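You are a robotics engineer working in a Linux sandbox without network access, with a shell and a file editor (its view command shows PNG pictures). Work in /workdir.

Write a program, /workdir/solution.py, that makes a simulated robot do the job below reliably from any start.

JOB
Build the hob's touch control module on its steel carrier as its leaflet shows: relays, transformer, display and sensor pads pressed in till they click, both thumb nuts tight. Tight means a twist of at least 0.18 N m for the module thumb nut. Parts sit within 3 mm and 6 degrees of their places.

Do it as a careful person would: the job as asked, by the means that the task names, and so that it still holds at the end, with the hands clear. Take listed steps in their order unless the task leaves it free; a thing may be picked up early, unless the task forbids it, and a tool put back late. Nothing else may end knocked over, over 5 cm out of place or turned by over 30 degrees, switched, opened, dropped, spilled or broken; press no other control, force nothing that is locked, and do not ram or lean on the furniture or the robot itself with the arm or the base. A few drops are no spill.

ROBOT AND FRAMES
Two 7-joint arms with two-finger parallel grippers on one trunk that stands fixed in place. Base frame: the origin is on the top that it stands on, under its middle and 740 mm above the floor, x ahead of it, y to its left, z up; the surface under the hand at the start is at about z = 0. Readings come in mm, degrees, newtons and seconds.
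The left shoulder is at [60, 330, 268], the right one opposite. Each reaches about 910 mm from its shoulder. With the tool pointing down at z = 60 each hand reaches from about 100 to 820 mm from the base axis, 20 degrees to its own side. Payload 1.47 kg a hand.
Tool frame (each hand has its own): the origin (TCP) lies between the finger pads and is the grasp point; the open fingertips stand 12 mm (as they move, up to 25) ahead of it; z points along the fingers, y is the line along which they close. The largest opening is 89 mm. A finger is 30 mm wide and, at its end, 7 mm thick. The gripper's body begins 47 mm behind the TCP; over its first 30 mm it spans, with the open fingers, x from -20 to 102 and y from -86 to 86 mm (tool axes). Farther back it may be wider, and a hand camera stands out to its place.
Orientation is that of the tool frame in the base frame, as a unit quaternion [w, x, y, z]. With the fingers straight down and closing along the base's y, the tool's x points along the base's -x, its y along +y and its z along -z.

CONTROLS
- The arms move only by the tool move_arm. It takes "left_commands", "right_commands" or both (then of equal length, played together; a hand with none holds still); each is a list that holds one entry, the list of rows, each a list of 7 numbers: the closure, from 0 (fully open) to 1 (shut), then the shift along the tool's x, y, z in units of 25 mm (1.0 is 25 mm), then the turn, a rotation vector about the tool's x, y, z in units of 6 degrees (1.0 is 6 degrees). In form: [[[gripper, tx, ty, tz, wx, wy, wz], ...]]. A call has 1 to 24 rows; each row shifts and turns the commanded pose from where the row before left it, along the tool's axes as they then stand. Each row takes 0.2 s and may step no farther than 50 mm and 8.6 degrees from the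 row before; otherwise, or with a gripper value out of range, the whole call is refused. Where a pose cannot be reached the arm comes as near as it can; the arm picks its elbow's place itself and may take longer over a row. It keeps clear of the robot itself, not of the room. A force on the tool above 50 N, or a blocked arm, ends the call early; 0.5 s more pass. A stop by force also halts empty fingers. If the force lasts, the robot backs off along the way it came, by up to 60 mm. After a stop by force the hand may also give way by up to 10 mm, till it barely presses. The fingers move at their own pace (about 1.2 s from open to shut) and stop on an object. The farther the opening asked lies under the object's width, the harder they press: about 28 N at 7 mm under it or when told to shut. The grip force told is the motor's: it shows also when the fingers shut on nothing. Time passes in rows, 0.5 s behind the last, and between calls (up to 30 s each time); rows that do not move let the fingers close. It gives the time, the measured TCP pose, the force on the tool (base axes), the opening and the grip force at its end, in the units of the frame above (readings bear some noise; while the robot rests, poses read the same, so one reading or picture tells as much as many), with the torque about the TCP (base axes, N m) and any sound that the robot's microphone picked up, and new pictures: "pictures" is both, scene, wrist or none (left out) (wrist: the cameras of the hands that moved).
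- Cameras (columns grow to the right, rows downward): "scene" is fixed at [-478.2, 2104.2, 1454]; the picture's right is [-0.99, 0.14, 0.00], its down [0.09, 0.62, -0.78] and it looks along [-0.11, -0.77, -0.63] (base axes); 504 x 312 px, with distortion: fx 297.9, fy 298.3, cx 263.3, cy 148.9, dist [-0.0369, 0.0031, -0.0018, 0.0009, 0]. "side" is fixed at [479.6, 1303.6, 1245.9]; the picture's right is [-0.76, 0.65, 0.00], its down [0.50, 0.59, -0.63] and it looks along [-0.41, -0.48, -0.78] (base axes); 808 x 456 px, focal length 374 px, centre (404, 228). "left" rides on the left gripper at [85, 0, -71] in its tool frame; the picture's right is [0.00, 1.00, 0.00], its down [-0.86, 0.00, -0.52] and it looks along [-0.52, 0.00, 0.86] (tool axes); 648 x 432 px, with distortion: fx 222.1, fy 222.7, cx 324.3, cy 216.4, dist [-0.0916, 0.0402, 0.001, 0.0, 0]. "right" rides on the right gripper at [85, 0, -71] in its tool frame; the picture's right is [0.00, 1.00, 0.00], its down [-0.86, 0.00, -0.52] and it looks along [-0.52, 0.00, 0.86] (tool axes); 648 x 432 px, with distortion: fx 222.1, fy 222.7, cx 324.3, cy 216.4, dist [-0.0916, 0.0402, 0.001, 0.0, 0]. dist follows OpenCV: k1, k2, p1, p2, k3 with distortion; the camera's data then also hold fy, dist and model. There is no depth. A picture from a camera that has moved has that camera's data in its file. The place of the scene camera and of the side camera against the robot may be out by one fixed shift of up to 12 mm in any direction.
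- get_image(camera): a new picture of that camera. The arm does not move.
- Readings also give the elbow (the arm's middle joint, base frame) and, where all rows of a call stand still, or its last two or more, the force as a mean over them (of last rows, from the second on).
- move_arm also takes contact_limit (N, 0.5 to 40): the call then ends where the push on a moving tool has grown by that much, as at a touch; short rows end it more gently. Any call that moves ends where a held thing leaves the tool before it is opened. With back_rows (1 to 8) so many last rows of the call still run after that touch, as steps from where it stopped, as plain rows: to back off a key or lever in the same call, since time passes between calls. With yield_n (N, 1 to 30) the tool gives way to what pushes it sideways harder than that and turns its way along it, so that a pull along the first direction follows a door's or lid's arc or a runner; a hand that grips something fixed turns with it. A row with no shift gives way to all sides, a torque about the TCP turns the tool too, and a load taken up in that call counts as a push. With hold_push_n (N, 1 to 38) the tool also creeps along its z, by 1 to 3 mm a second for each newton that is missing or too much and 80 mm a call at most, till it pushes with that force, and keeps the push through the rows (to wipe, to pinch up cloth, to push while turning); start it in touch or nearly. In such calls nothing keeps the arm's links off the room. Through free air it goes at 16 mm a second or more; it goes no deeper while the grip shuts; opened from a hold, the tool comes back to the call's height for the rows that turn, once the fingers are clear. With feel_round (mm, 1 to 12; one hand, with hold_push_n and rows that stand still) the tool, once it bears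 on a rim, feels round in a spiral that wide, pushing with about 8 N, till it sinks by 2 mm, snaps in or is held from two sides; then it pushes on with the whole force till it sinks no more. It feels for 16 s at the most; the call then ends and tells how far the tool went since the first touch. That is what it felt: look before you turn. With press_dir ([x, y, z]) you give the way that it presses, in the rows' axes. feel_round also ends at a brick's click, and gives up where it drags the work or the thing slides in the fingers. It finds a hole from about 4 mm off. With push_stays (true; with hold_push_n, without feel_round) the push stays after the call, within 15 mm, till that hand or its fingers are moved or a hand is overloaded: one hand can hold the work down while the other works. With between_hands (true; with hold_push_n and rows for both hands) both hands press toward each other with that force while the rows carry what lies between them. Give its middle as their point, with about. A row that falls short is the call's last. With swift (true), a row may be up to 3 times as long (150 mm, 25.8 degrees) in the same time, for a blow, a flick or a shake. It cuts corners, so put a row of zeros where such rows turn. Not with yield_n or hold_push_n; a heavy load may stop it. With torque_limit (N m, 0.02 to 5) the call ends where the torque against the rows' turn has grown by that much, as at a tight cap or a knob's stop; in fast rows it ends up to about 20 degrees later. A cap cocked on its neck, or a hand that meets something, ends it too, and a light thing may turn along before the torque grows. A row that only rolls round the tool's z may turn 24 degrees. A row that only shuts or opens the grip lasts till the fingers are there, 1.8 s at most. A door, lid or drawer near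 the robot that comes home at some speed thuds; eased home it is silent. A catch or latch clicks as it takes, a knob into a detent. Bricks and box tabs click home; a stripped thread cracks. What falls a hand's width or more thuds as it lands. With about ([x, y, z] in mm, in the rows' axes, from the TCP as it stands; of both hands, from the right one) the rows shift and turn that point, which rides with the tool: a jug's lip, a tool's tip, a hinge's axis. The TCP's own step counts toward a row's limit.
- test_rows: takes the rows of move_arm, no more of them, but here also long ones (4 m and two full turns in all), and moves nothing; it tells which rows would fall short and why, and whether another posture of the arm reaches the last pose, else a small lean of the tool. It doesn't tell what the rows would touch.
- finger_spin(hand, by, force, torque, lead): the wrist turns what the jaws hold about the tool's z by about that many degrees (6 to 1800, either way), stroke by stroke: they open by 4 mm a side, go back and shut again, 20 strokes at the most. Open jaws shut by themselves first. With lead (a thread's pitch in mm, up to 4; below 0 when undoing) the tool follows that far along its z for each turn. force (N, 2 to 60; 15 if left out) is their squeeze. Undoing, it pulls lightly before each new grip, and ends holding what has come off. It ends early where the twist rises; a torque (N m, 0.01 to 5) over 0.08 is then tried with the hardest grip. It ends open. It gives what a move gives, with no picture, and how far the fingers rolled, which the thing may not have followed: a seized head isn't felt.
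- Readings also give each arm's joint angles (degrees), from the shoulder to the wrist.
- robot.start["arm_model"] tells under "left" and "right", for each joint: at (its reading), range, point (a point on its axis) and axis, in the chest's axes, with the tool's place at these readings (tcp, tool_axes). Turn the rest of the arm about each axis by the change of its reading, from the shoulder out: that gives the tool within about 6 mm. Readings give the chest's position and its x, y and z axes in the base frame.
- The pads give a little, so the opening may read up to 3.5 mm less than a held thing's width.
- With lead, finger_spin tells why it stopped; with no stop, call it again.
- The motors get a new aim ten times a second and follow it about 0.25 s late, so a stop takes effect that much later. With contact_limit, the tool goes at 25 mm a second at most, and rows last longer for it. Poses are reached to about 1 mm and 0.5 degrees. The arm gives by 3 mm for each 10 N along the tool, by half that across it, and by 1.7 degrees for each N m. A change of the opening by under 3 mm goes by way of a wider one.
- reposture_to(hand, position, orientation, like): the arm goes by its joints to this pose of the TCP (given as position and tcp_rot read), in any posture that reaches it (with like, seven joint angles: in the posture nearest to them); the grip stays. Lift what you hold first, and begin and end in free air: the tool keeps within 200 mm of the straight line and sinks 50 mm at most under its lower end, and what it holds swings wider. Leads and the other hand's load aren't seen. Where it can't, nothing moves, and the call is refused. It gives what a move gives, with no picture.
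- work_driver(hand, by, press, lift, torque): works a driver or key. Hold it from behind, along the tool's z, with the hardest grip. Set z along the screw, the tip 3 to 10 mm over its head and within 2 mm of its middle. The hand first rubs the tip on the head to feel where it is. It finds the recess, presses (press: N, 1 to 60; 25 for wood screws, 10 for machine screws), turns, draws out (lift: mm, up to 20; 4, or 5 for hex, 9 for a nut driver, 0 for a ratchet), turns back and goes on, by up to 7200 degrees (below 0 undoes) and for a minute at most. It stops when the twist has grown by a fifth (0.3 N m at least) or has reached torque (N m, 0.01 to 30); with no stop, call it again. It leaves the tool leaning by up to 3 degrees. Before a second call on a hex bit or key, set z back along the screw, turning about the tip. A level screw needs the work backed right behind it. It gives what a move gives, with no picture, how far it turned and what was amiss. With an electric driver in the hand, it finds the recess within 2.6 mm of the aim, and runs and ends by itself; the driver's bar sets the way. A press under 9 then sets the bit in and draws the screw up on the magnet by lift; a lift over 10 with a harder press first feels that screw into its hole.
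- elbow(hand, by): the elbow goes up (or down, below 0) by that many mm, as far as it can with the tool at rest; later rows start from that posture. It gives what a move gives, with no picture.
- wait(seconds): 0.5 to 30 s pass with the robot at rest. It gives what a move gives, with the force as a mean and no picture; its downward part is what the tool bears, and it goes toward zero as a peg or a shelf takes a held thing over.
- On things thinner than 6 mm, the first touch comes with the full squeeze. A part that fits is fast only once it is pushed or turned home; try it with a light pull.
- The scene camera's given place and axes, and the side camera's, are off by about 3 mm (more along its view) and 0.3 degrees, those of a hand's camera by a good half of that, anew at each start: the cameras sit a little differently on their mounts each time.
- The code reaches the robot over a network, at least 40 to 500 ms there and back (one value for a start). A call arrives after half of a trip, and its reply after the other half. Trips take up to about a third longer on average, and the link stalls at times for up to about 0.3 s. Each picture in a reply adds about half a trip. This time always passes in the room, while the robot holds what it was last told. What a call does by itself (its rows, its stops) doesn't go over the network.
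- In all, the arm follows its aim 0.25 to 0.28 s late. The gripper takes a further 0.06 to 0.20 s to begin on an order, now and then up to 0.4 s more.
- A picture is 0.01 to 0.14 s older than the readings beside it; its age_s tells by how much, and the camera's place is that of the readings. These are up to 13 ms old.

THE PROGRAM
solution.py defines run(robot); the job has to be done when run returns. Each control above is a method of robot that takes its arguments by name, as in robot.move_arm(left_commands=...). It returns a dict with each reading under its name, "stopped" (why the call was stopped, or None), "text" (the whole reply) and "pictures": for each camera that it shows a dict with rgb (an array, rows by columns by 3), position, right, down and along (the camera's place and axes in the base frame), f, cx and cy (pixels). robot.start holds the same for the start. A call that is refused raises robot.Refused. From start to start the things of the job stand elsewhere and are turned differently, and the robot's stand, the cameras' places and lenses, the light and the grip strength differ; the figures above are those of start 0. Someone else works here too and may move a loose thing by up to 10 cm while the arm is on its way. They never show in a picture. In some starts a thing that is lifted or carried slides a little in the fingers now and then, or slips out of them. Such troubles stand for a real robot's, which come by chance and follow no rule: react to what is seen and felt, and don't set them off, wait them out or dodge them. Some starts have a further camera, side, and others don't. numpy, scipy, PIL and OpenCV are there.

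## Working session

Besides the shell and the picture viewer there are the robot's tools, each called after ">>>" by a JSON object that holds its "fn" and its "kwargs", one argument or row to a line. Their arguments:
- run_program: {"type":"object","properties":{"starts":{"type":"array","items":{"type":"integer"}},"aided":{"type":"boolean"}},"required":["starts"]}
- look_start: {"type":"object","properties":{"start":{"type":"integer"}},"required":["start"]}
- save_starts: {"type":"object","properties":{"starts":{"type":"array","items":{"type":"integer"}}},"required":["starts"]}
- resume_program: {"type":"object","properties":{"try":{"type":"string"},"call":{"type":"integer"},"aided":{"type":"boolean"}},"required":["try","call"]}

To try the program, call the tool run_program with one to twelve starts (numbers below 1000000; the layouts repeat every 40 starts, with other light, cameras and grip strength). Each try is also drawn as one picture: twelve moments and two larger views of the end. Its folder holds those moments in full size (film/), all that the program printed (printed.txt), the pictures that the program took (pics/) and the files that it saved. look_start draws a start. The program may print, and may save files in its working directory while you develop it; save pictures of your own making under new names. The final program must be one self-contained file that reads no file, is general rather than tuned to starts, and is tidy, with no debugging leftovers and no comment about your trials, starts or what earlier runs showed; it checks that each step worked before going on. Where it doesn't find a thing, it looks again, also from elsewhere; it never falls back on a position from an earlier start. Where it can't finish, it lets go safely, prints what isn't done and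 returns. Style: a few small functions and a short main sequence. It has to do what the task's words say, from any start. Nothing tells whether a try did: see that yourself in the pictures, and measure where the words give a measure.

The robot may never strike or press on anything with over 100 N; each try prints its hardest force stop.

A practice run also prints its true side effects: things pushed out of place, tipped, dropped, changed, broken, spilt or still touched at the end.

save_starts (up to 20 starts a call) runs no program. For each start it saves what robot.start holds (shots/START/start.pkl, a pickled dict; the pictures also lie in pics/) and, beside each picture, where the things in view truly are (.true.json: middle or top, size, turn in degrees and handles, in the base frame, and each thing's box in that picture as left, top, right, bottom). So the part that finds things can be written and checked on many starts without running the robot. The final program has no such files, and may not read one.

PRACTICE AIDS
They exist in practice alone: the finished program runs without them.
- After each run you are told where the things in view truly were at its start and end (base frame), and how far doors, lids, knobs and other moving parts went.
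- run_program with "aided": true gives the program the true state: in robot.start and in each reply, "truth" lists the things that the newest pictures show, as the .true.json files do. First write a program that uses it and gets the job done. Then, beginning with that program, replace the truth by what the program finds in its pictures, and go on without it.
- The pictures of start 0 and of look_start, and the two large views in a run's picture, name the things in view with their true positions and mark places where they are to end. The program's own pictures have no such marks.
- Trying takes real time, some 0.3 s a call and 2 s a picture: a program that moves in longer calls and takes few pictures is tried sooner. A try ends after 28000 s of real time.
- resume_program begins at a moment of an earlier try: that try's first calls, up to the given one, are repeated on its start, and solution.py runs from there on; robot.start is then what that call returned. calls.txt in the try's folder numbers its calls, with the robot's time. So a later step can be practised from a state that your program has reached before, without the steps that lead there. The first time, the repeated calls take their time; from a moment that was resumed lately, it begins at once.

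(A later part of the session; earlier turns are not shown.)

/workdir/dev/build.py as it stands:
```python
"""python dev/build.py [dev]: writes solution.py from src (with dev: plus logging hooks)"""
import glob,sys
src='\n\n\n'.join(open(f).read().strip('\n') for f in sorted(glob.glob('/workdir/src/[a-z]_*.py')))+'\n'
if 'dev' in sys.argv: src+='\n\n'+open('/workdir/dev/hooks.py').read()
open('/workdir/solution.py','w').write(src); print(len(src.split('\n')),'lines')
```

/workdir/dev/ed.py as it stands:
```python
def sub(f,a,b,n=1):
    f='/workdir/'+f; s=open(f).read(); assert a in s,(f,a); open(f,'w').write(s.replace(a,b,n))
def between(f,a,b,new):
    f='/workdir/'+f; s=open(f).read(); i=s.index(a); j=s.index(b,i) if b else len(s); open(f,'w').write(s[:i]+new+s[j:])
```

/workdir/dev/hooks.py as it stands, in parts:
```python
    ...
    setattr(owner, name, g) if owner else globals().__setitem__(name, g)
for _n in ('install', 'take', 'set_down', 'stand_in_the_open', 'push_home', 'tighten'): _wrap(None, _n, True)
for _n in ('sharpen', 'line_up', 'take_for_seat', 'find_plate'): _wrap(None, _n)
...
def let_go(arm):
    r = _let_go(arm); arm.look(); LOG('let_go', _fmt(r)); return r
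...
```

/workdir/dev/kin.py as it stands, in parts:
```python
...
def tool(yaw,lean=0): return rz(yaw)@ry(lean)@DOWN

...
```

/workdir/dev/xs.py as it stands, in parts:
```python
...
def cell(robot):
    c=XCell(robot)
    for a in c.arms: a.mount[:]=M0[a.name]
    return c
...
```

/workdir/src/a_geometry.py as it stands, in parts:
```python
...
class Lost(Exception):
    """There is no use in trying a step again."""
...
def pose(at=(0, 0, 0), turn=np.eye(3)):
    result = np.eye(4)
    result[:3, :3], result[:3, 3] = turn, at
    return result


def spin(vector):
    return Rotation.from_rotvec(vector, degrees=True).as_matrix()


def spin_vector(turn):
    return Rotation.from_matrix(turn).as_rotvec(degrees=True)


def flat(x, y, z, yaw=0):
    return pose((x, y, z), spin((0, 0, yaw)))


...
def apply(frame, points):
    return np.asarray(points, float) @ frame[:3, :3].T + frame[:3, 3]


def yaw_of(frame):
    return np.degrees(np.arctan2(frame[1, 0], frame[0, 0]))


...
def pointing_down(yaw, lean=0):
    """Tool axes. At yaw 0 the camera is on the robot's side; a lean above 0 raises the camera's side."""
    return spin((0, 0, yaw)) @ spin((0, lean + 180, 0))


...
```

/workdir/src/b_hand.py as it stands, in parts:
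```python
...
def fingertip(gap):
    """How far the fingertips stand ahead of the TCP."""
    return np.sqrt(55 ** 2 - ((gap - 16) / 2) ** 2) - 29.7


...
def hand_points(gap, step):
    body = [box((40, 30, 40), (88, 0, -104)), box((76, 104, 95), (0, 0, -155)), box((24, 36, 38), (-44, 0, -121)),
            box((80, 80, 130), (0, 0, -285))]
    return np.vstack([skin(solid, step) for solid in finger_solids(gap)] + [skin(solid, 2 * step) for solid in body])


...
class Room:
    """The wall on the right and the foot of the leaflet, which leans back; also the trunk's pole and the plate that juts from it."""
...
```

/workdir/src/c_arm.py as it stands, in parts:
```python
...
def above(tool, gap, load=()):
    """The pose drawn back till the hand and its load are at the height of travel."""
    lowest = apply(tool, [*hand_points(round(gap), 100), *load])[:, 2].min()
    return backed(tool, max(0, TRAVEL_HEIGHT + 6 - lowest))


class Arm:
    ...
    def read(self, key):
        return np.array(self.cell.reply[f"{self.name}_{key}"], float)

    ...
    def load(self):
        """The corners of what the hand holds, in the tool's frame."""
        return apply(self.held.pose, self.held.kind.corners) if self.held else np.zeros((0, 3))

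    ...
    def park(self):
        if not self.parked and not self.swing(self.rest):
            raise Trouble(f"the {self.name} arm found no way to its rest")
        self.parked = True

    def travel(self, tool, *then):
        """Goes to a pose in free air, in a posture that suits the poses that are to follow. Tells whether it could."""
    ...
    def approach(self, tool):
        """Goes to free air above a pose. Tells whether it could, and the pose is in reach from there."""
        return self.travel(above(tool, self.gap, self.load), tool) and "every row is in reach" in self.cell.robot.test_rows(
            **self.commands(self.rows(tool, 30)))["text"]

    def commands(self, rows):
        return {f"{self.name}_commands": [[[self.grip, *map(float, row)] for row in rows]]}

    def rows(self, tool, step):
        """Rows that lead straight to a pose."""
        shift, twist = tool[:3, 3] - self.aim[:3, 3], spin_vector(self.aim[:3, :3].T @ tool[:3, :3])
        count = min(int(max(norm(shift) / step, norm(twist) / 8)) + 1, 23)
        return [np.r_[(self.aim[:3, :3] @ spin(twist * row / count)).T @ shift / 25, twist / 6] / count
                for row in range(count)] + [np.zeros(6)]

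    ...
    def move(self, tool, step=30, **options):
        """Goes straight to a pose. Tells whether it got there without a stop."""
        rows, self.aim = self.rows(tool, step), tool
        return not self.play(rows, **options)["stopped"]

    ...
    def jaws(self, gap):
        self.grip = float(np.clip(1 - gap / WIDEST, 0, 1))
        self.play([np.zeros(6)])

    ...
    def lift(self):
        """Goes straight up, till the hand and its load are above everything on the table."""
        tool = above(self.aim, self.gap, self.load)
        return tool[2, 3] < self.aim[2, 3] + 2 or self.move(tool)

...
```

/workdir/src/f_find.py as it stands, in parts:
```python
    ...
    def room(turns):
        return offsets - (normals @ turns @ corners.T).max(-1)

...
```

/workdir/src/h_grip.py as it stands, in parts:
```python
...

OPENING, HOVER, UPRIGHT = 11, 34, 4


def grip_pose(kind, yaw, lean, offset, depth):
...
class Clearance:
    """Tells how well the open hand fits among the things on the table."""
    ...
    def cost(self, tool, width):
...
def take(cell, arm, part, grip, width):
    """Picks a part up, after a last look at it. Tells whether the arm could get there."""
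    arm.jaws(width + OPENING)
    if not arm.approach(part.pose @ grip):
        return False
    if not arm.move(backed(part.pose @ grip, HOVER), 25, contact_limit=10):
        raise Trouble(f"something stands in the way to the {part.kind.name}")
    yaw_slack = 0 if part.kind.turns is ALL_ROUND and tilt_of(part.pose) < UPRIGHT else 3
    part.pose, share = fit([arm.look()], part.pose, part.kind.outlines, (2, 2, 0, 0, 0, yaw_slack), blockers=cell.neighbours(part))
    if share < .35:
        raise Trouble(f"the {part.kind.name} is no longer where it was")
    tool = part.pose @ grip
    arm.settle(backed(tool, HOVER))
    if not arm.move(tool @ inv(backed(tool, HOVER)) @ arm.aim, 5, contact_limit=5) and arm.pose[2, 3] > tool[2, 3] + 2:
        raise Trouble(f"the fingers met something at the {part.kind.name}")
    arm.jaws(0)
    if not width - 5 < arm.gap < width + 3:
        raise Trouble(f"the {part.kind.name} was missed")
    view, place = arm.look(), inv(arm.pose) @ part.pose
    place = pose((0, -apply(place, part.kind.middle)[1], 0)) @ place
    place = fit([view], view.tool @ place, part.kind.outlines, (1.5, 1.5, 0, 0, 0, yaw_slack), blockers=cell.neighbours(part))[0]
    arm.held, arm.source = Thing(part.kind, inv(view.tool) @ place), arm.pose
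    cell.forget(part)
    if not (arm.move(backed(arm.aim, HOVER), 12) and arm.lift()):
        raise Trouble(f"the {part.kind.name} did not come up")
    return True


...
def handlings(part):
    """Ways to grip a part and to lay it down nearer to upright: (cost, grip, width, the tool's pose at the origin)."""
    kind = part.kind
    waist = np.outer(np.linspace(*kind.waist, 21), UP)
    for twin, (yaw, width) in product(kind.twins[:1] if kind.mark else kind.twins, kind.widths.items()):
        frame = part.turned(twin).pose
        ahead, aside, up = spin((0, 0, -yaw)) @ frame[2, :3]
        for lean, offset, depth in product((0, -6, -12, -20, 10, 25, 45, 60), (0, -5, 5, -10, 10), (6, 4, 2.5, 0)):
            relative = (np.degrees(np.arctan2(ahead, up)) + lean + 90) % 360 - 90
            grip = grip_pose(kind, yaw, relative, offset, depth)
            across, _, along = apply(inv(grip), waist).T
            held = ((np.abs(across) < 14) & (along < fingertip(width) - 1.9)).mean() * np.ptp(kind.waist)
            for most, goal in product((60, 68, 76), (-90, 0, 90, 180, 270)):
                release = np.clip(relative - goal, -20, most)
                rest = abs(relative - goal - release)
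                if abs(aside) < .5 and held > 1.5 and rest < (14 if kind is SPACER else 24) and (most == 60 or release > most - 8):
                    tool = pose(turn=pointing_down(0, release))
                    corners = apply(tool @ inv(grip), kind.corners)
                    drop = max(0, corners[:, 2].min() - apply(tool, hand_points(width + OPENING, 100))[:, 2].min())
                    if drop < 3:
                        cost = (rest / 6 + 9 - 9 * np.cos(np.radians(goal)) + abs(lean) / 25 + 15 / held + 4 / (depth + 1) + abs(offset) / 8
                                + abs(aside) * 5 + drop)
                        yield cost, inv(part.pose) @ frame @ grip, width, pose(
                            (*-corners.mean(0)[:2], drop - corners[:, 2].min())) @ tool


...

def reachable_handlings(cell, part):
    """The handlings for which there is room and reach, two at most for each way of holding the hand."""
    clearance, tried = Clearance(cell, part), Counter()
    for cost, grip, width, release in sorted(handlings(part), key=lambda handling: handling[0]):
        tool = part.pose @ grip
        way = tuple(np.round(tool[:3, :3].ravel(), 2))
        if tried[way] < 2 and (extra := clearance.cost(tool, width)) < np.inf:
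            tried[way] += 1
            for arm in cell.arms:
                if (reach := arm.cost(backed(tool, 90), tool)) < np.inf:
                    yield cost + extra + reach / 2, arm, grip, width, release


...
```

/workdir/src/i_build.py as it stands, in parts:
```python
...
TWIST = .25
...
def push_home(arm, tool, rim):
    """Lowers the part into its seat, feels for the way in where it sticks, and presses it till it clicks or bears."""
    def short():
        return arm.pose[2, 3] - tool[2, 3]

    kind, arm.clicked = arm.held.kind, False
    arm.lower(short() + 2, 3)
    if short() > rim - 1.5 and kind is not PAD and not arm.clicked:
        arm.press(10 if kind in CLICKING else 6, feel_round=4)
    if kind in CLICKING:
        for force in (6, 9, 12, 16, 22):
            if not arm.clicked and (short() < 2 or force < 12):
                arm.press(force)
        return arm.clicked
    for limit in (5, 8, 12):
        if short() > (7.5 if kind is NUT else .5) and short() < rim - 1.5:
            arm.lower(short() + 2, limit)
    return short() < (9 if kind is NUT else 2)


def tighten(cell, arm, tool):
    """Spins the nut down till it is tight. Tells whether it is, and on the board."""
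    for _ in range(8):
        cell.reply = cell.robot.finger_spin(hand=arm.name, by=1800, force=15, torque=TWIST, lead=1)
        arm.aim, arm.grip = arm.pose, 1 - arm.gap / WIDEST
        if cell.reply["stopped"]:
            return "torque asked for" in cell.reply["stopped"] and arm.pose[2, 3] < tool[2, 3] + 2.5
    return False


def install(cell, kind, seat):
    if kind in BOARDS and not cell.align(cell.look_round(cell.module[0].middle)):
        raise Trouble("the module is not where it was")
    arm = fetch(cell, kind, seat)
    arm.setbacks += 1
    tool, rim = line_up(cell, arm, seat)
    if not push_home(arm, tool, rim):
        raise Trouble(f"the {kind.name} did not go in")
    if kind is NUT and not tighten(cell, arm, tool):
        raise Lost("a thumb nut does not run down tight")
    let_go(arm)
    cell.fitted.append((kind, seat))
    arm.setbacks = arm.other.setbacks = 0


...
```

```bash
cd /workdir; head -c 600 runs/033_start4/printed.txt
cat > solution.py <<'EOF'
import numpy as np
from scipy.spatial.transform import Rotation
def yaw(r):
    m=Rotation.from_quat(np.roll(r['left_tcp_rot'],-1)).as_matrix(); return round(np.degrees(np.arctan2(m[1,0],m[0,0])),1)
def show(tag,r):
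    ex=[l[:110] for l in r['text'].split('\n') if not l.startswith(('t:', 'left_', 'right_', 'chest', 'head'))]
    print(tag, r['t'], r['left_position'], yaw(r), r['left_finger_gap'], r['left_joint angles'], ex)
def run(robot):
    r=robot.start; show('start',r)
    for by in (90,90,120,200,400):
        r=robot.finger_spin(hand='left',by=by,force=15,torque=.25,lead=1); show(by,r)
EOF
```

```text
[67.1, 35.8, 14.6, 90.2, -10.4, 55.5, 144.3] [179.5, -268.7, 96.4] [-0.002, 0.869, 0.494, 0.001] 24.1 [72.4, -3.8, -65.2, 50.2, 2.9, 90.0, -1.2]
1.0 -270 left hand would fall short: row 5, 6, 7, 8, 9, 10, 11, 12, 13, 14, 15, 16 (row 5: the arm would meet the robot's body; short by 0.0 mm and 11.0 degrees; another posture of the arm reaches the last pose)
1.0 -180 left hand would fall short: row 5, 6, 7, 8, 9, 10, 11, 12 (row 5: the arm would meet the robot's body; short by 0.0 mm and 11.0 degrees; no clear posture reaches the last pose from here; it does with the tool turned by [-13.0, 8.0
1.0
```

>>> {"fn": "resume_program", "kwargs": {
  "try": "032_start4",
  "call": 741,
  "aided": true
}}

```text
start 4: the program ran to its end; ended at 1298 s after 5 calls; force stops 0; side effects: tm nut is still touched; picture: runs/034_start4/film.png
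truly, at the start (base frame, mm): module carrier middle [179.0, -165.0, 37.0], turned -90.0 degrees; brown power board middle [206.0, 171.0, 28.0], turned -104.0 degrees; green touch board middle [312.0, 145.0, 29.0], turned -104.0 degrees; white spacer middle [292.0, -234.0, 15.0], turned -147.0 degrees; white spacer middle [11.0, -415.0, 15.0], turned -111.0 degrees; blue relay middle [297.0, -555.0, 19.0], turned 140.0 degrees; blue relay middle [40.0, -534.0, 10.0], turned -73.0 degrees; blue relay middle [99.0, -532.0, 8.0], turned -175.0 degrees; blue relay middle [146.0, -476.0, 19.0], turned -78.0 degrees; small transformer middle [351.0, -294.0, 12.0], turned -178.0 degrees; digit display middle [311.0, -634.0, 7.0], turned 116.0 degrees; sensor pad middle [41.0, -629.0, 8.0], turned -49.0 degrees; sensor pad middle [377.0, -242.0, 8.0], turned 56.0 degrees; sensor pad middle [100.0, -657.0, 8.0], turned 80.0 degrees; module thumb nut middle [354.0, -195.0, 7.0], turned -100.0 degrees; leaflet middle [525.0, -140.0, 133.0], turned -90.0 degrees
truly, at the end (base frame, mm): module carrier middle [179.0, -165.0, 37.0], turned -90.0 degrees; brown power board middle [179.0, -165.0, 28.0], turned -90.0 degrees; green touch board middle [180.0, -166.0, 62.0], turned -90.0 degrees; digit display middle [311.0, -634.0, 7.0], turned 116.0 degrees; sensor pad middle [41.0, -629.0, 8.0], turned -49.0 degrees; sensor pad middle [377.0, -242.0, 8.0], turned 56.0 degrees; module thumb nut middle [179.0, -269.0, 72.0], turned -25.0 degrees; module thumb nut middle [265.0, -48.0, 7.0], turned 102.0 degrees; kit board with a blue mat middle [234.0, -460.0, 11.0], turned -90.0 degrees; leaflet middle [525.0, -140.0, 133.0], turned -90.0 degrees; ribbed kit board middle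 [264.0, 157.0, 12.0], turned -104.0 degrees; leaflet middle [525.0, -567.0, 133.0], turned -90.0 degrees
start 1253.5 [179.5, -268.7, 96.4] 59.2 24.1 [67.1, 35.8, 14.6, 90.2, -10.4, 55.5, 144.3] ["left joints allow a turn about the tool's z of: [170.0, -40.0]", 'stopped in row 5 (left hand): the force on the tool changed by as much as was asked; the commanded pose now li']
90 1260.8 [179.5, -269.4, 96.4] -30.6 37.3 [58.7, 38.0, 25.5, 89.5, -18.3, 57.0, 59.0] ['fingers rolled: 90.0', 'strokes: 2']
90 1291.7 [179.0, -269.8, 96.3] -101.4 25.0 [50.9, 41.1, 36.4, 89.1, -27.1, 59.0, -6.6] ['fingers rolled: 63.0', 'strokes: 4', 'stopped: the arm has no room for the strokes']
120 1293.8 [179.0, -269.8, 96.3] -101.4 25.0 [50.9, 41.1, 36.4, 89.1, -27.1, 59.0, -6.6] ['fingers rolled: 0.0', 'strokes: 0', 'stopped: the wrist has no room to roll']
200 1295.9 [179.0, -269.8, 96.3] -101.4 25.0 [50.9, 41.1, 36.4, 89.1, -27.1, 59.0, -6.6] ['fingers rolled: 0.0', 'strokes: 0', 'stopped: the wrist has no room to roll']
400 1298.2 [179.0, -269.8, 96.3] -101.4 25.0 [50.9, 41.1, 36.4, 89.1, -27.1, 59.0, -6.6] ['fingers rolled: 0.0', 'strokes: 0', 'stopped: the wrist has no room to roll']
```

```bash
cd /workdir; grep -n "install.*display" runs/032_start3/log.txt | head -3; awk '/install +display/{c++} c==1' runs/032_start3/log.txt | cut -c1-330 | head -40; ls runs/032_start3/*.pk; cat /tmp/reach*.py | head -80
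```

```text
315: 682 1452.5  > install  display [18.  0. 61.  0.  0.]
335: 726 1537.6  ! install there is no way to grip the display
340: 771 1600.1  > install  display [18.  0. 61.  0.  0.]
 682 1452.5  > install  display [18.  0. 61.  0.  0.]
 682 1452.5   > examine  [ 116.1 -259.     8.1]
 701 1488.6    < sharpen (display [ 116.3 -257.9    7. ] tilt 0 yaw -158.1 | TRUE digit display [117.0, -258.0, 7.0] tilt 0 yaw 21.0 off 0.7, 0.61, 0.14) cpu 1.6
 701 1488.6    marks [1.0, None] views [690, 696, 700]
 701 1488.6   < examine display [ 116.3 -257.9    7. ] tilt 0 yaw -158.1 | TRUE digit display [117.0, -258.0, 7.0] tilt 0 yaw 21.0 off 0.7 cpu 5.8
 701 1488.6   < take_for_seat None cpu 0.0
 701 1488.6   > stand_in_the_open  display [ 116.3 -257.9    7. ] tilt 0 yaw -158.1 | TRUE digit display [117.0, -258.0, 7.0] tilt 0 yaw 21.0 off 0.7
 701 1488.6    > take  left display [ 116.3 -257.9    7. ] tilt 0 yaw -158.1 | TRUE digit display [117.0, -258.0, 7.0] tilt 0 yaw 21.0 off 0.7 [ -8.    0.   31.1 135.   -0. ] 18
 705 1500.7     test_rows left hand would fall short: row 3, 4 (row 3: the arm would meet the robot's body; short by 17.0 mm and 0.0 degrees; no clear posture reaches the last pose from here)
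 705 1500.7    < take False cpu 0.1
 705 1500.7    > take  right display [ 116.3 -257.9    7. ] tilt 0 yaw -158.1 | TRUE digit display [117.0, -258.0, 7.0] tilt 0 yaw 21.0 off 0.7 [ -8.    0.   31.1 135.   -0. ] 18
 712 1513.5     test_rows right hand would fall short: row 3, 4 (row 3: the arm would meet the robot's body; short by 17.0 mm and 0.0 degrees; no clear posture reaches the last pose from here)
 712 1513.5    < take False cpu 0.7
 712 1513.5    > take  left display [ 116.3 -257.9    7. ] tilt 0 yaw -158.1 | TRUE digit display [117.0, -258.0, 7.0] tilt 0 yaw 21.0 off 0.7 [ -6.6   0.   29.7 135.   -0. ] 18
 719 1525.8     test_rows left hand would fall short: row 3, 4 (row 3: the arm would meet the robot's body; short by 19.0 mm and 0.0 degrees; no clear posture reaches the last pose from here)
 719 1525.8    < take False cpu 0.7
 719 1525.8    > take  right display [ 116.3 -257.9    7. ] tilt 0 yaw -158.1 | TRUE digit display [117.0, -258.0, 7.0] tilt 0 yaw 21.0 off 0.7 [ -6.6   0.   29.7 135.   -0. ] 18
 726 1537.6     test_rows right hand would fall short: row 3, 4 (row 3: the arm would meet the robot's body; short by 20.0 mm and 0.0 degrees; no clear posture reaches the last pose from here)
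 726 1537.6    < take False cpu 0.7
 726 1537.6   < stand_in_the_open None cpu 6.2
 726 1537.6  ! install there is no way to grip the display
 727 1539.0  > survey
 771 1600.1   < find_plate touch board [276.2 -60.8  62. ] tilt 0 yaw -91.0 | TRUE green touch board [277.0, -61.0, 62.0] tilt 0 yaw -91.0 off 0.8 cpu 2.2
 771 1600.1   < find_plate mat [ 334.2 -359.1   10.5] tilt 0 yaw -90.1 | TRUE kit board with a blue mat [334.0, -360.0, 11.0] tilt 0 yaw -90.0 off 0.9 cpu 1.6
 771 1600.1  < survey Room(wall=np.float64(-684.0), front=np.float64(531.0)) [276.2 -60.8   0.    0.  -91. ] [[-1.87, -0.53, -1.04, 0.11, -0.04, 0.04], [-1.8, -0.81, 2.54, 0.21, 0.12, 0.18]] [('display', 116, -258, 9), ('sensor pad', 99, -197, 8), ('sensor pad', 116, -73, 7), ('sensor pad', 402, -353, 14), ('something', 246, 478
runs/032_start3/state1.pk
runs/032_start3/state10.pk
runs/032_start3/state11.pk
runs/032_start3/state2.pk
runs/032_start3/state3.pk
runs/032_start3/state4.pk
runs/032_start3/state5.pk
runs/032_start3/state6.pk
runs/032_start3/state7.pk
runs/032_start3/state8.pk
runs/032_start3/state9.pk
runs/032_start3/views.pk
import sys; sys.path.insert(0,'/workdir/dev')
from x import *
import re
class R: Refused=Exception
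r=R(); r.start=pickle.load(open('/workdir/shots/0/start.pkl','rb')); c=Cell(r)
D=[d for s in (0,18) for d in pickle.load(open(f'/workdir/runs/031_start{s}/reach.pk','rb'))]
if __name__=='__main__':
    k=Counter(re.sub(r'-?[\d.]+','N',d[4]) for d in D)
    for t,n in k.most_common(12): print(n,t[:330])
exec(open('/tmp/reach.py').read().split("if __name__")[0])
rows=[]
for name,T,lean,yaw,t,oj in D:
    arm=c.arms[name=='right']; c.reply[name+'_finger_gap']=33
    ok='every row' in t or 'another posture' in t
    P,g=arm.chain.inverse(T,arm.chain.guesses(T)); P=(P[g]+180)%360-180
    P=P[(arm.chain.slack(P)>3)&(P[:,5]>20)] if len(P) else P
    room,body=arm.clearance(P,oj) if len(P) else (np.array([-99]),np.array([-99]))
    tip=apply(T,(0,0,fingertip(33))); pole=norm(tip[:2])<135
    hand=apply(T,hand_points(33,6))
    col=(norm((hand-c.arms[1].chain.base)[:,:2],axis=1)[hand[:,2]<200]).min()
    rows.append((name=='right',pole,ok,body.max(),np.minimum(body,room+25).max(),c.room.clearance(hand).min(),col,lean,*tip,'every row' in t))
A=np.array(rows,float); np.save('/tmp/A.npy',A)

col=np.where(A[:,11:12]>0,(0,160,0),np.where(A[:,2:3]>0,(200,160,0),(0,0,255)))
grid([scatter(A[m,xi],A[m,3],col[m],xr,(-30,80),tt) for m,xi,xr,tt in (((A[:,0]==1)&(A[:,1]==0),6,(20,180),'own arm: hand-column axis / body'),((A[:,0]==0)&(A[:,1]==0),6,(20,180),'other arm'),(A[:,1]==1,5,(-30,80),'pole: room(hand) / body'))],3)
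exec(open('/tmp/reach.py').read().split("if __name__")[0])
H=[];
for name,T,lean,yaw,t,oj in D:
    if 'every row' in t or 'another posture' in t: H.append(apply(T,hand_points(33,5)))
H=np.vstack(H); H=H[norm(H[:,:2],axis=1)<170]
def pl(m,i,j,xr,tt):
    im=scatter([],[],[],xr,(0,220),tt); P=H[m]
    u=((P[:,i]-xr[0])/(xr[1]-xr[0])*450).astype(int); v=((220-P[:,j])/220*450).astype(int); k=(u>=0)&(u<450)&(v>=0)&(v<450); im[v[k],u[k]]=(0,140,0); return im
grid([pl(np.abs(H[:,1])<26,0,2,(-60,160),'x-z, |y|<26'),pl((H[:,0]>35)&(H[:,0]<72),1,2,(-110,110),'y-z, 35<x<72'),pl((H[:,0]>-20)&(H[:,0]<35),1,2,(-110,110),'y-z, -20<x<35')],3)
exec(open('/tmp/reach.py').read().split("if __name__")[0])
A=np.load('/tmp/A.npy'); X=[]
for (name,T,lean,yaw,t,oj),a in zip(D,A):
    if a[1] or a[3]<34 or 'stretched' in t or ('joint' in t and not a[2]): continue
    H=apply(T,hand_points(33,3))-c.arms[1].chain.base; rr=norm(H[:,:2],axis=1)
    tip=apply(T,(0,0,fingertip(33)))-c.arms[1].chain.base
    if norm(tip[:2])<110: X.append((norm(tip[:2]),rr[H[:,2]<tip[2]+15].min(),tip[2],lean,a[2]))
X=np.array(X); col=np.where(X[:,4:]>0,(0,160,0),(0,0,255))
grid([scatter(X[m,1],X[m,3]+np.random.uniform(-2,2,m.sum()),col[m],(50,110),(-30,70),t,tick=10) for m,t in ((X[:,2]<6,'z4: finger-axis / lean'),((X[:,2]>6)&(X[:,2]<10),'z8'),(X[:,2]>10,'z40'))],3)
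exec(open('/tmp/reach.py').read().split("if __name__")[0])
A=np.load('/tmp/A.npy')
S=[(d[1],a[2]) for d,a in zip(D,A) if not a[1] and a[3]>5 and ('robot\'s body' in d[4] or a[2]) and a[6]<120]
T=np.array([s[0] for s in S]); ok=np.array([s[1] for s in S])>0; T[:,:3,3]-=c.arms[1].chain.base
print(len(S),ok.sum())
def dist(p,z0=-100):
    q=T[:,:3,:3]@p+T[:,:3,3]; return np.hypot(np.hypot(q[:,0],q[:,1]),np.maximum(z0-q[:,2],0))
left=~ok; 
for it in range(6):
    best=[]
    for x,y,z,z0 in product(range(-40,121,10),range(0,71,10),range(-200,31,10),(-100,50,70,90)):
        d=np.minimum(dist(np.array([x,y,z]),z0),dist(np.array([x,-y,z]),z0)); R=np.sort(d[ok])[0]
        best.append(((d[left]<R).sum(),x,y,z,z0,round(R,1)))
    best.sort(reverse=True); print(left.sum(),best[:4]); n,x,y,z,z0,R=best[0]
    left&=~(np.minimum(dist(np.array([x,y,z]),z0),dist(np.array([x,-y,z]),z0))<R)
```

```bash
cd /workdir; cat > /tmp/exp.py <<'EOF'
import pickle
def run(robot):
    d=pickle.load(open('/workdir/runs/032_start3/state11.pk','rb')); robot.start.update(d['start'])
    class C: pass
    c=C(); c.robot=robot; c.reply=robot.start; c.arms=[Arm(c,n) for n in ('left','right')]; c.room=Room(*d['room'])
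    print([a.joints for a in c.arms])
    for a in c.arms: a.jaws(29); a.lift(); a.park()
    part=flat(116.5,-258,0,21); out=[]
    for yaw,lean,shift in product((0,180,90,270),(-35,-20,0,25,45,52,60,70),(0,8,16,24)):
        if (yaw==0 and lean<0) or (yaw==180 and lean>0): continue
        if yaw in (90,270) and shift: continue
        w=18 if yaw%180==0 else 40
        T=part@pose((shift,0,9),pointing_down(yaw,lean))@pose((0,0,3-fingertip(w)))
        res=[]
        for a in c.arms:
            a.grip=1-(w+11)/89
            row=np.r_[a.aim[:3,:3].T@(T[:3,3]-a.aim[:3,3])/25, spin_vector(a.aim[:3,:3].T@T[:3,:3])/6]
            t=robot.test_rows(**a.commands([row]))['text']
            res.append('OK' if 'every row' in t else 'ok' if 'another posture' in t else 'tt' if 'tool turned' in t else '--'); res.append(round(float(a.cost(T)),1)); out.append((a.name,T,t))
        print(yaw,lean,shift,res,round(apply(T,hand_points(w+11,100))[:,2].min()))
    pickle.dump(out,open('o.pk','wb'))
EOF
python dev/build.py; python - <<'EOF'
s=open('/workdir/solution.py').read(); open('/workdir/solution.py','w').write(s+'\n'+open('/tmp/exp.py').read())
EOF
python -c "
import pickle;print(pickle.load(open('/workdir/runs/032_start3/state11.pk','rb'))['n'])"
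```

```text
1456 lines
681
```

>>> {"fn": "resume_program", "kwargs": {
  "try": "032_start3",
  "call": 682,
  "aided": true
}}

```text
start 3: the program ran to its end; ended at 1349 s after 108 calls; force stops 0; side effects: none; picture: runs/035_start3/film.png
truly, at the start (base frame, mm): module carrier middle [276.0, -60.0, 37.0], turned -91.0 degrees; brown power board middle [278.0, 248.0, 28.0], turned -77.0 degrees; green touch board middle [385.0, 273.0, 29.0], turned -77.0 degrees; white spacer middle [332.0, -331.0, 24.0], turned 15.0 degrees; white spacer middle [160.0, -372.0, 15.0], turned 173.0 degrees; blue relay middle [480.0, -298.0, 10.0], turned 100.0 degrees; blue relay middle [458.0, -116.0, 10.0], turned 120.0 degrees; blue relay middle [361.0, -90.0, 10.0], turned -125.0 degrees; blue relay middle [350.0, -477.0, 19.0], turned -43.0 degrees; small transformer middle [464.0, -486.0, 17.0], turned -50.0 degrees; digit display middle [117.0, -258.0, 7.0], turned 21.0 degrees; sensor pad middle [400.0, -354.0, 17.0], turned 28.0 degrees; module thumb nut middle [306.0, -372.0, 16.0], turned -56.0 degrees; module thumb nut middle [163.0, -509.0, 7.0], turned 107.0 degrees; leaflet middle [625.0, -467.0, 133.0], turned -90.0 degrees; kit board with a blue mat middle [334.0, -360.0, 11.0], turned -90.0 degrees
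truly, at the end (base frame, mm): module carrier middle [276.0, -60.0, 37.0], turned -91.0 degrees; brown power board middle [277.0, -61.0, 28.0], turned -91.0 degrees; green touch board middle [277.0, -60.0, 62.0], turned -91.0 degrees; white spacer middle [273.0, -165.0, 42.0], turned -13.0 degrees; white spacer middle [261.0, -495.0, 7.0], turned 92.0 degrees; blue relay middle [278.0, -6.0, 39.0], turned -27.0 degrees; blue relay middle [278.0, -41.0, 38.0], turned -91.0 degrees; blue relay middle [277.0, -76.0, 37.0], turned -91.0 degrees; blue relay middle [278.0, 14.0, 37.0], turned -91.0 degrees; small transformer middle [391.0, -546.0, 12.0], turned 25.0 degrees; digit display middle [117.0, -258.0, 7.0], turned 21.0 degrees; sensor pad middle [400.0, -354.0, 17.0], turned 28.0 degrees; sensor pad middle [100.0, -196.0, 8.0], turned 68.0 degrees; module thumb nut middle [340.0, -390.0, 16.0], turned 174.0 degrees; module thumb nut middle [274.0, -164.0, 67.0], turned -68.0 degrees
[array([-79.1,  30.1,  -1.9,  39.9,   1.3,  80. ,  -0.5]), array([ 21.9, -35. ,  17.3, 164.7,  13.2,  49. ,  28.6])]
0 0 0 ['--', inf, '--', inf] 6
0 0 8 ['--', inf, '--', inf] 6
0 0 16 ['tt', inf, '--', inf] 6
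0 0 24 ['tt', inf, '--', inf] 6
0 25 0 ['--', inf, '--', inf] 0
0 25 8 ['tt', inf, 'tt', inf] 0
0 25 16 ['tt', inf, 'tt', inf] 0
0 25 24 ['tt', inf, 'tt', inf] 0
0 45 0 ['ok', 4.5, 'ok', 4.9] -4
0 45 8 ['ok', 3.3, 'OK', 3.6] -4
0 45 16 ['ok', 2.9, 'OK', 3.2] -4
0 45 24 ['ok', 2.9, 'OK', 3.1] -4
0 52 0 ['ok', 3.1, 'ok', 2.9] -5
0 52 8 ['ok', 3.1, 'OK', 2.7] -5
0 52 16 ['ok', 3.1, 'OK', 2.7] -5
0 52 24 ['ok', 3.1, 'OK', 2.9] -5
0 60 0 ['ok', 3.3, 'OK', 2.9] -6
0 60 8 ['ok', 3.3, 'OK', 2.9] -6
0 60 16 ['ok', 3.3, 'OK', 2.8] -6
0 60 24 ['ok', 3.3, 'OK', 2.8] -6
0 70 0 ['ok', 5.3, 'OK', 4.1] -8
0 70 8 ['ok', 5.3, 'OK', 4.1] -8
0 70 16 ['ok', 5.3, 'OK', 4.1] -8
0 70 24 ['ok', 5.3, 'OK', 4.2] -8
180 -35 0 ['ok', 2.6, 'ok', 3.8] -2
180 -35 8 ['ok', 2.6, 'OK', 3.6] -2
180 -35 16 ['ok', 2.6, 'OK', 3.3] -2
180 -35 24 ['ok', 2.5, 'OK', 3.1] -2
180 -20 0 ['--', inf, '--', inf] 1
180 -20 8 ['ok', 5.0, 'OK', inf] 1
180 -20 16 ['ok', 3.7, 'OK', inf] 1
180 -20 24 ['ok', 2.7, 'OK', inf] 1
180 0 0 ['--', inf, '--', inf] 6
180 0 8 ['--', inf, '--', inf] 6
180 0 16 ['tt', inf, 'tt', inf] 6
180 0 24 ['tt', inf, 'tt', inf] 6
90 -35 0 ['--', inf, '--', inf] -1
90 -20 0 ['--', inf, '--', inf] 2
90 0 0 ['--', inf, '--', inf] 8
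90 25 0 ['--', inf, '--', inf] 1
90 45 0 ['ok', 7.2, 'ok', 7.1] -3
90 52 0 ['tt', 7.0, 'ok', 6.7] -4
90 60 0 ['tt', inf, 'tt', inf] -5
90 70 0 ['tt', inf, 'tt', inf] -8
270 -35 0 ['--', 8.4, '--', 7.8] -1
270 -20 0 ['--', inf, '--', inf] 2
270 0 0 ['--', inf, '--', inf] 8
270 25 0 ['--', inf, '--', inf] 1
270 45 0 ['--', inf, '--', inf] -3
270 52 0 ['--', inf, '--', inf] -4
270 60 0 ['--', inf, '--', inf] -5
270 70 0 ['--', inf, '--', inf] -8
```

```bash
cd /workdir/dev; cat ed.py; python - <<'EOF'
from ed import *
sub('src/h_grip.py','''        for lean, offset, depth in product((0, -6, -12, -20, 10, 25, 45, 60), (0, -5, 5, -10, 10), (6, 4, 2.5, 0)):
''','''        shifts = (0, -12, 12) if kind is DISPLAY and width < 20 else (0,)
        for lean, shift, offset, depth in product(LEANS, shifts, (0, -5, 5, -10, 10), (6, 4, 2.5, 0)):
''')
sub('src/h_grip.py','''            for most, goal in product((60, 68, 76), (-90, 0, 90, 180, 270)):
                release = np.clip(relative - goal, -20, most)
''','''            grip = pose((shift, 0, 0)) @ grip
            for most, goal in product((60, 68, 76), (-90, 0, 90, 180, 270)):
                release = np.clip(relative - goal, min(lean, -20), most)
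''')
sub('src/h_grip.py','''abs(offset) / 8
                                + abs(aside) * 5 + drop)''','''abs(offset) / 8
                                + abs(shift) / 8 + abs(aside) * 5 + drop)''')
sub('src/h_grip.py','''OPENING, HOVER, UPRIGHT = 11, 34, 4
''','''OPENING, HOVER, UPRIGHT = 11, 34, 4
LEANS = (0, -6, -12, -20, -35, 10, 25, 35, 45, 52, 60)
''')
between('src/h_grip.py','def reachable_handlings','        tool = part.pose @ grip\n        way','''def reachable_handlings(cell, part):
    """The handlings for which there is room and reach, three at most for each way of holding the hand."""
    def crowding(grip):
        return max(0, *(130 - norm(((part.pose @ grip)[:3, 3] - arm.chain.base)[:2]) for arm in cell.arms)) / 4

    clearance, tried = Clearance(cell, part), Counter()
    for cost, grip, width, release in sorted(handlings(part), key=lambda handling: handling[0] + crowding(handling[1])):
''')
sub('src/h_grip.py','tried[way] < 2','tried[way] < 3')
sub('src/h_grip.py','yield cost + extra + reach / 2,','yield cost + crowding(grip) + extra + reach / 2,')
EOF
sed -n '/^def reachable_handlings/,$p' ../src/h_grip.py
for s in "2 3" "4 10" "14 16" "17 20" "28 31" "35 36"; do (python plan.py $s > /tmp/plan_${s// /_}.txt 2>&1 &) ; done; nproc; sleep 150; cat /tmp/plan_*.txt | cut -c1-170
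```

```text
def sub(f,a,b,n=1):
    f='/workdir/'+f; s=open(f).read(); assert a in s,(f,a); open(f,'w').write(s.replace(a,b,n))
def between(f,a,b,new):
    f='/workdir/'+f; s=open(f).read(); i=s.index(a); j=s.index(b,i) if b else len(s); open(f,'w').write(s[:i]+new+s[j:])
def reachable_handlings(cell, part):
    """The handlings for which there is room and reach, three at most for each way of holding the hand."""
    def crowding(grip):
        return max(0, *(130 - norm(((part.pose @ grip)[:3, 3] - arm.chain.base)[:2]) for arm in cell.arms)) / 4

    clearance, tried = Clearance(cell, part), Counter()
    for cost, grip, width, release in sorted(handlings(part), key=lambda handling: handling[0] + crowding(handling[1])):
        tool = part.pose @ grip
        way = tuple(np.round(tool[:3, :3].ravel(), 2))
        if tried[way] < 3 and (extra := clearance.cost(tool, width)) < np.inf:
            tried[way] += 1
            for arm in cell.arms:
                if (reach := arm.cost(backed(tool, 90), tool)) < np.inf:
                    yield cost + crowding(grip) + extra + reach / 2, arm, grip, width, release


def stand_in_the_open(cell, part):
    """Moves a part to a free place and turns it upright, or at least nearer to it. Gives the part; None if it cannot."""
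    options = reachable_handlings(cell, part)
    for _ in range(4):
        for _, arm, grip, width, release in sorted(islice(options, 8), key=lambda option: option[0])[:5]:
            places = free_places(cell, arm, release, width, part)
            if places and take(cell, arm, part, grip, width):
                for tool in places:
                    if arm.approach(tool):
                        return set_down(cell, arm, tool)
                raise Trouble(f"no free place for the {part.kind.name} is in reach")
    return None
2
17 relay [ 116. -226.   10.] tilt 0 left lean 6 off/depth -10.0 6.0 -> lean 6 [ 250. -141.   10.] tilt 0 8.2s
17 spacer [ 472. -162.    8.] tilt 90 right lean 12 off/depth -0.0 4.0 -> lean 68 [ 290. -261.   16.] tilt 170 17.7s
20 thumb nut [ 155. -261.    7.] tilt 0 left lean 6 off/depth -10.0 6.0 -> lean 6 [ 290. -159.    7.] tilt 0 25.2s
```

```bash
cd /workdir/dev; python - <<'EOF'
from ed import *
sub('src/c_arm.py','''        return self.travel(above(tool, self.gap, self.load), tool) and "every row is in reach" in self.cell.robot.test_rows(
            **self.commands(self.rows(tool, 30)))["text"]
''','''        return self.travel(above(tool, self.gap, self.load), tool) and self.reaches(tool)

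    def reaches(self, tool):
        return "every row is in reach" in self.cell.robot.test_rows(**self.commands(self.rows(tool, 30)))["text"]
''')
between('src/i_build.py','def tighten','def install(','''def roll_back(arm, tool):
    """Opens the hand over a nut and rolls it back as far as the arm has room. Tells whether it could."""
    arm.jaws(NUT.widths[0] + OPENING)
    for angle in range(170, 0, -20):
        rolled = pose((*tool[:2, 3], arm.aim[2, 3]), spin((0, 0, yaw_of(arm.aim) - yaw_of(tool) + angle)) @ tool[:3, :3])
        if arm.reaches(rolled):
            return arm.move(rolled)
    return False


def tighten(cell, arm, tool):
    """Spins the nut down till it is tight. Tells whether it is, and on the board."""
    for _ in range(30):
        cell.reply = cell.robot.finger_spin(hand=arm.name, by=1800, force=15, torque=TWIST, lead=1)
        arm.aim, arm.grip, stop = arm.pose, 1 - arm.gap / WIDEST, cell.reply["stopped"] or ""
        if arm.pose[2, 3] < tool[2, 3] - 5 or stop and not ("no room" in stop and roll_back(arm, tool)):
            break
    return "torque asked for" in stop and arm.pose[2, 3] < tool[2, 3] + 2.5


''')
sub('src/i_build.py','''    if kind is NUT and not tighten(cell, arm, tool):
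        raise Lost("a thumb nut does not run down tight")
    let_go(arm)
''','''    fast = kind is not NUT or tighten(cell, arm, tool)
    let_go(arm)
    if not fast:
        raise Lost("a thumb nut does not run down tight")
''')
sub('src/i_build.py','''    return short() < (9 if kind is NUT else 2)''','''    return short() < (9 if kind is NUT else 2) and arm.gap > kind.widths[0] - 6''')
sub('dev/hooks.py',"'push_home', 'tighten')","'push_home', 'tighten', 'roll_back')")
EOF
sleep 240; cat /tmp/plan_*.txt | cut -c1-170; pgrep -f plan.py | wc -l; python -c "
import pickle;print(pickle.load(open('/workdir/runs/032_start4/state10.pk','rb'))['n'])"
```

```text
14 relay [293. -13.   8.] tilt 90 left lean 12 off/depth -5.0 2.5 -> lean 68 [ 210. -153.   11.] tilt 10 7.1s
14 transformer [109. -11.  12.] tilt 0 left lean 20 off/depth -0.0 6.0 -> lean 20 [390. -33.  12.] tilt 0 5.1s
14 spacer [ 180. -360.   15.] tilt 0 left lean 20 off/depth -0.0 6.0 -> lean 20 [390. -33.  15.] tilt 0 25.2s
14 display [ 160. -249.    7.] tilt 0 left lean 10 off/depth -0.0 6.0 -> lean 10 [370.  27.   7.] tilt 0 19.9s
16 relay [ 216. -445.   12.] tilt 29 right lean 20 off/depth 0.0 6.0 -> lean 9 [390. 114.  10.] tilt 0 9.6s
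16 relay [ 216. -160.    8.] tilt 90 left lean 12 off/depth -5.0 2.5 -> lean 68 [170. 154.  11.] tilt 10 9.5s
16 transformer [  88. -500.   12.] tilt 0 right lean 35 off/depth -0.0 6.0 -> lean 35 [ 350. -366.   12.] tilt 0 27.4s
16 spacer [103. -43.  15.] tilt 0 left lean 20 off/depth -0.0 6.0 -> lean 20 [210. 114.  15.] tilt 0 26.5s
16 spacer [ 397. -464.    8.] tilt 90 right lean 12 off/depth 0.0 4.0 -> lean 68 [ 370. -426.   16.] tilt 10 17.1s
16 display [  40. -224.    7.] tilt 0 right lean 52 off/depth -3.0 -3.5 -> lean 52 [ 270. -506.    7.] tilt 0 8.6s
17 relay [ 116. -226.   10.] tilt 0 left lean 6 off/depth -10.0 6.0 -> lean 6 [ 250. -141.   10.] tilt 0 8.2s
17 spacer [ 472. -162.    8.] tilt 90 right lean 12 off/depth -0.0 4.0 -> lean 68 [ 290. -261.   16.] tilt 170 17.7s
20 thumb nut [ 155. -261.    7.] tilt 0 left lean 6 off/depth -10.0 6.0 -> lean 6 [ 290. -159.    7.] tilt 0 25.2s
28 relay [ 497. -176.   10.] tilt 0 left lean 12 off/depth 0.0 6.0 -> lean 12 [250. -17.  10.] tilt 0 6.6s
28 thumb nut [ 156. -393.    7.] tilt 0 right lean 60 off/depth -10.0 4.0 -> lean 60 [ 350. -197.    7.] tilt 0 28.0s
28 thumb nut [ 187. -268.    7.] tilt 180 left lean 0 off/depth -5.0 4.0 -> lean 68 [270. 222.  15.] tilt 112 18.5s
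28 sensor pad [ 464. -312.    8.] tilt 90 right lean 6 off/depth -10.0 4.0 -> lean 68 [ 270. -437.    9.] tilt 16 12.1s
28 sensor pad [ 247. -117.    8.] tilt 93 left lean 12 off/depth -10.0 2.5 -> lean 68 [ 350. -137.    9.] tilt 13 13.2s
31 thumb nut [ 170. -349.    7.] tilt 0 left lean 12 off/depth -10.0 4.0 -> lean 12 [350.  50.   7.] tilt 0 31.1s
31 sensor pad [ 318. -167.   16.] tilt 0 left lean 0 off/depth -0.0 6.0 -> lean 0 [ 250. -250.    8.] tilt 0 7.9s
2 relay [ 112. -428.   10.] tilt 0 right lean 35 off/depth 5.0 4.0 -> lean 35 [ 350. -437.   10.] tilt 0 18.4s
2 relay [ 315. -214.    8.] tilt 90 right lean 12 off/depth -5.0 2.5 -> lean 68 [ 250. -497.   11.] tilt 10 8.0s
2 thumb nut [ 112. -511.    7.] tilt 0 right lean 10 off/depth -0.0 6.0 -> lean 10 [ 370. -217.    7.] tilt 0 26.6s
2 thumb nut [ 457. -315.    8.] tilt 12 right lean 0 off/depth -0.0 6.0 -> lean 12 [270.  83.   7.] tilt 0 10.9s
2 sensor pad [ 152. -406.    8.] tilt 0 right lean 52 off/depth -10.0 4.0 -> lean 52 [ 290. -317.    8.] tilt 0 53.0s
2 sensor pad [ 345. -510.   11.] tilt 136 right lean 0 off/depth -10.0 6.0 -> lean 46 [ 370. -337.    8.] tilt 90 13.6s
3 transformer [ 464. -486.   15.] tilt 14 right lean 0 off/depth 0.0 6.0 -> lean 14 [410.  46.  12.] tilt 0 9.4s
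3 spacer [ 160. -372.   15.] tilt 0 right lean 52 off/depth 0.0 2.5 -> lean 52 [ 290. -274.   24.] tilt 0 15.0s
3 display [ 117. -258.    7.] tilt 0 left lean 12 off/depth -22.0 0.0 -> lean 12 [370.  86.   7.] tilt 0 4.0s
35 relay [ 194. -273.    8.] tilt 90 left lean 6 off/depth -5.0 4.0 -> lean 68 [170.  75.  12.] tilt 16 8.0s
35 transformer [ 203. -423.   21.] tilt 0 right lean 20 off/depth 0.0 6.0 -> lean 20 [190.  75.  12.] tilt 0 19.3s
35 spacer [  15. -408.   15.] tilt 0 right lean 52 off/depth 0.0 2.5 -> lean 52 [ 310. -325.   15.] tilt 0 20.1s
35 sensor pad [ 133. -481.    7.] tilt 0 right lean 12 off/depth -0.0 4.0 -> lean 12 [190.  95.   7.] tilt 0 45.0s
36 relay [80. 88. 10.] tilt 0 right lean 12 off/depth -0.0 6.0 -> lean 12 [270. -73.  10.] tilt 0 8.7s
36 relay [444. -12.   8.] tilt 90 right lean 12 off/depth -5.0 2.5 -> lean 68 [ 250. -253.   11.] tilt 10 10.3s
36 relay [ 204. -110.    8.] tilt 90 right lean 12 off/depth -5.0 2.5 -> lean 68 [ 370. -313.   11.] tilt 10 7.7s
36 thumb nut [  69. -253.    7.] tilt 0 right lean 60 off/depth -10.0 4.0 -> lean 60 [190. -33.   7.] tilt 0 14.7s
36 display [ 471. -248.    9.] tilt 90 left lean 6 off/depth 0.0 6.0 -> lean 6 [ 350. -233.    9.] tilt 90 2.2s
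36 sensor pad [ 307. -301.    8.] tilt 90 left lean 6 off/depth -10.0 4.0 -> lean 68 [170. -13.   9.] tilt 16 3.7s
4 relay [ 146. -476.   19.] tilt 0 right lean 20 off/depth 0.0 4.0 -> lean 20 [330. -53.  10.] tilt 0 18.7s
4 relay [  99. -532.    8.] tilt 90 right lean 60 off/depth -10.0 2.5 -> lean 20 [330. -53.  11.] tilt 10 9.5s
4 spacer [  11. -415.   15.] tilt 0 right lean 52 off/depth 0.0 2.5 -> lean 52 [ 170. -633.   15.] tilt 0 20.6s
4 sensor pad [ 100. -657.    7.] tilt 0 right lean 0 off/depth 0.0 6.0 -> lean 0 [310. 167.   8.] tilt 0 19.7s
10 relay [ 181. -346.   10.] tilt 0 left lean 12 off/depth -5.0 4.0 -> lean 12 [290.   4.  10.] tilt 0 14.7s
10 display [223. -47.   8.] tilt 10 left lean 6 off/depth 0.0 6.0 -> lean 4 [410. -96.   7.] tilt 0 10.1s
0
702
```

```bash
cd /workdir; echo '{"state":"/workdir/runs/032_start4/state10.pk"}' > dev/cfg.json; python dev/build.py dev
```

```text
1594 lines
```

>>> {"fn": "resume_program", "kwargs": {
  "try": "032_start4",
  "call": 702,
  "aided": true
}}

```text
start 4: the program ran to its end; ended at 1323 s after 83 calls; force stops 0; side effects: none; picture: runs/036_start4/film.png
truly, at the start (base frame, mm): module carrier middle [179.0, -165.0, 37.0], turned -90.0 degrees; brown power board middle [206.0, 171.0, 28.0], turned -104.0 degrees; green touch board middle [312.0, 145.0, 29.0], turned -104.0 degrees; white spacer middle [292.0, -234.0, 15.0], turned -147.0 degrees; white spacer middle [11.0, -415.0, 15.0], turned -111.0 degrees; blue relay middle [297.0, -555.0, 19.0], turned 140.0 degrees; blue relay middle [40.0, -534.0, 10.0], turned -73.0 degrees; blue relay middle [99.0, -532.0, 8.0], turned -175.0 degrees; blue relay middle [146.0, -476.0, 19.0], turned -78.0 degrees; small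 transformer middle [351.0, -294.0, 12.0], turned -178.0 degrees; digit display middle [311.0, -634.0, 7.0], turned 116.0 degrees; sensor pad middle [41.0, -629.0, 8.0], turned -49.0 degrees; sensor pad middle [377.0, -242.0, 8.0], turned 56.0 degrees; sensor pad middle [100.0, -657.0, 8.0], turned 80.0 degrees; module thumb nut middle [354.0, -195.0, 7.0], turned -100.0 degrees; leaflet middle [525.0, -140.0, 133.0], turned -90.0 degrees
truly, at the end (base frame, mm): module carrier middle [179.0, -165.0, 37.0], turned -90.0 degrees; brown power board middle [179.0, -165.0, 28.0], turned -90.0 degrees; green touch board middle [180.0, -166.0, 62.0], turned -90.0 degrees; white spacer middle [179.0, -269.0, 42.0], turned 81.0 degrees; small transformer middle [179.0, -225.0, 39.0], turned -90.0 degrees; digit display middle [311.0, -634.0, 7.0], turned 116.0 degrees; sensor pad middle [377.0, -242.0, 8.0], turned 56.0 degrees; module thumb nut middle [179.0, -269.0, 72.0], turned -172.0 degrees; module thumb nut middle [265.0, -48.0, 7.0], turned 102.0 degrees; kit board with a blue mat middle [234.0, -460.0, 11.0], turned -90.0 degrees; leaflet middle [525.0, -140.0, 133.0], turned -90.0 degrees
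Giving up: a thumb nut does not run down tight. Not fitted: thumb nut, display, sensor pad, sensor pad, sensor pad
```

```bash
cd /workdir; tail -n 22 runs/036_start4/log.txt | cut -c1-330
```

```text
 765 1312.3     test_rows left hand would fall short: row 3, 4, 5, 6, 7, 8, 9, 10, 11, 12 (row 3: the arm would meet the robot's body; short by 0.0 mm and 8.0 degrees; another posture of the arm reaches the last pose)
 766 1312.3     test_rows left hand would fall short: row 3, 4, 5, 6, 7, 8, 9 (row 3: the arm would meet the robot's body; short by 0.0 mm and 8.0 degrees; another posture of the arm reaches the last pose)
 767 1312.3     test_rows left hand would fall short: row 3, 4, 5, 6, 7 (row 3: the arm would meet the robot's body; short by 0.0 mm and 7.0 degrees; no clear posture reaches the last pose from here; it does with the tool turn
 768 1312.3     test_rows left hand would fall short: row 3, 4 (row 3: the arm would meet the robot's body; short by 0.0 mm and 8.0 degrees; no clear posture reaches the last pose from here; it does with the tool turned by [-1
 770 1314.4    < roll_back True cpu 0.1
 771 1317.1    . finger_spin left {'by': 1800} [179.2, -269.4, 95.5] F [-0.9, -0.3, 0.8] T [-0.01, 0.06, -0.07] gap 25.9 ['fingers rolled: 0.0', 'strokes: 0', 'stopped: the wrist has no room to roll']
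 771 1317.1    > roll_back left [ 180.  -269.6   89.3  179.6   59.7]
 773 1318.3     test_rows left hand would fall short: row 1, 2, 3, 4, 5, 6, 7, 8, 9, 10, 11, 12, 13, 14, 15, 16, 17, 18, 19, 20, 21, 22 (row 1: the arm would meet the robot's body; short by 0.0 mm and 4.0 degrees; another post
 774 1318.3     test_rows left hand would fall short: row 1, 2, 3, 4, 5, 6, 7, 8, 9, 10, 11, 12, 13, 14, 15, 16, 17, 18, 19 (row 1: the arm would meet the robot's body; short by 0.0 mm and 4.0 degrees; another posture of the a
 775 1318.3     test_rows left hand would fall short: row 1, 2, 3, 4, 5, 6, 7, 8, 9, 10, 11, 12, 13, 14, 15, 16, 17 (row 1: the arm would meet the robot's body; short by 0.0 mm and 3.0 degrees; another posture of the arm reach
 776 1318.3     test_rows left hand would fall short: row 1, 2, 3, 4, 5, 6, 7, 8, 9, 10, 11, 12, 13, 14 (row 1: the arm would meet the robot's body; short by 0.0 mm and 4.0 degrees; another posture of the arm reaches the last 
 777 1318.3     test_rows left hand would fall short: row 1, 2, 3, 4, 5, 6, 7, 8, 9, 10, 11, 12 (row 1: the arm would meet the robot's body; short by 0.0 mm and 3.0 degrees; another posture of the arm reaches the last pose)
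 778 1318.3     test_rows left hand would fall short: row 1, 2, 3, 4, 5, 6, 7, 8, 9 (row 1: the arm would meet the robot's body; short by 0.0 mm and 3.0 degrees; another posture of the arm reaches the last pose)
 779 1318.3     test_rows left hand would fall short: row 1, 2, 3, 4, 5, 6, 7 (row 1: the arm would meet the robot's body; short by 0.0 mm and 3.0 degrees; another posture of the arm reaches the last pose)
 780 1318.3     test_rows left hand would fall short: row 1, 2, 3, 4 (row 1: the arm would meet the robot's body; short by 0.0 mm and 3.0 degrees; no clear posture reaches the last pose from here; it does with the tool turned 
 781 1318.3     test_rows left hand would fall short: row 2 (row 2: the arm would meet the robot's body; short by 1.0 mm and 5.0 degrees; no clear posture reaches the last pose from here; it does with the tool turned by [-14.0
 781 1318.3    < roll_back False cpu 0.1
 781 1318.3   < tighten False cpu 0.3
 783 1321.5   . move_arm left {} [179.1, -269.4, 123.6] F [-0.8, -0.3, 0.2] T [-0.01, 0.02, 0.02] gap 48.1 ['left hand out of reach, approached as far as the arm can: row 3 (row 3: the arm would meet the other arm; short by 6.0 mm and 0.0 ']
 784 1322.3   let_go thumb nut [ 179.3 -269.3   73.1] tilt 0 yaw 6.1 | TRUE module thumb nut [179.0, -269.0, 72.0] tilt 0 yaw -172.0 off 0.4
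 784 1322.3  ! install a thumb nut does not run down tight
 785 1323.4  END real 2008 cpu 16
```

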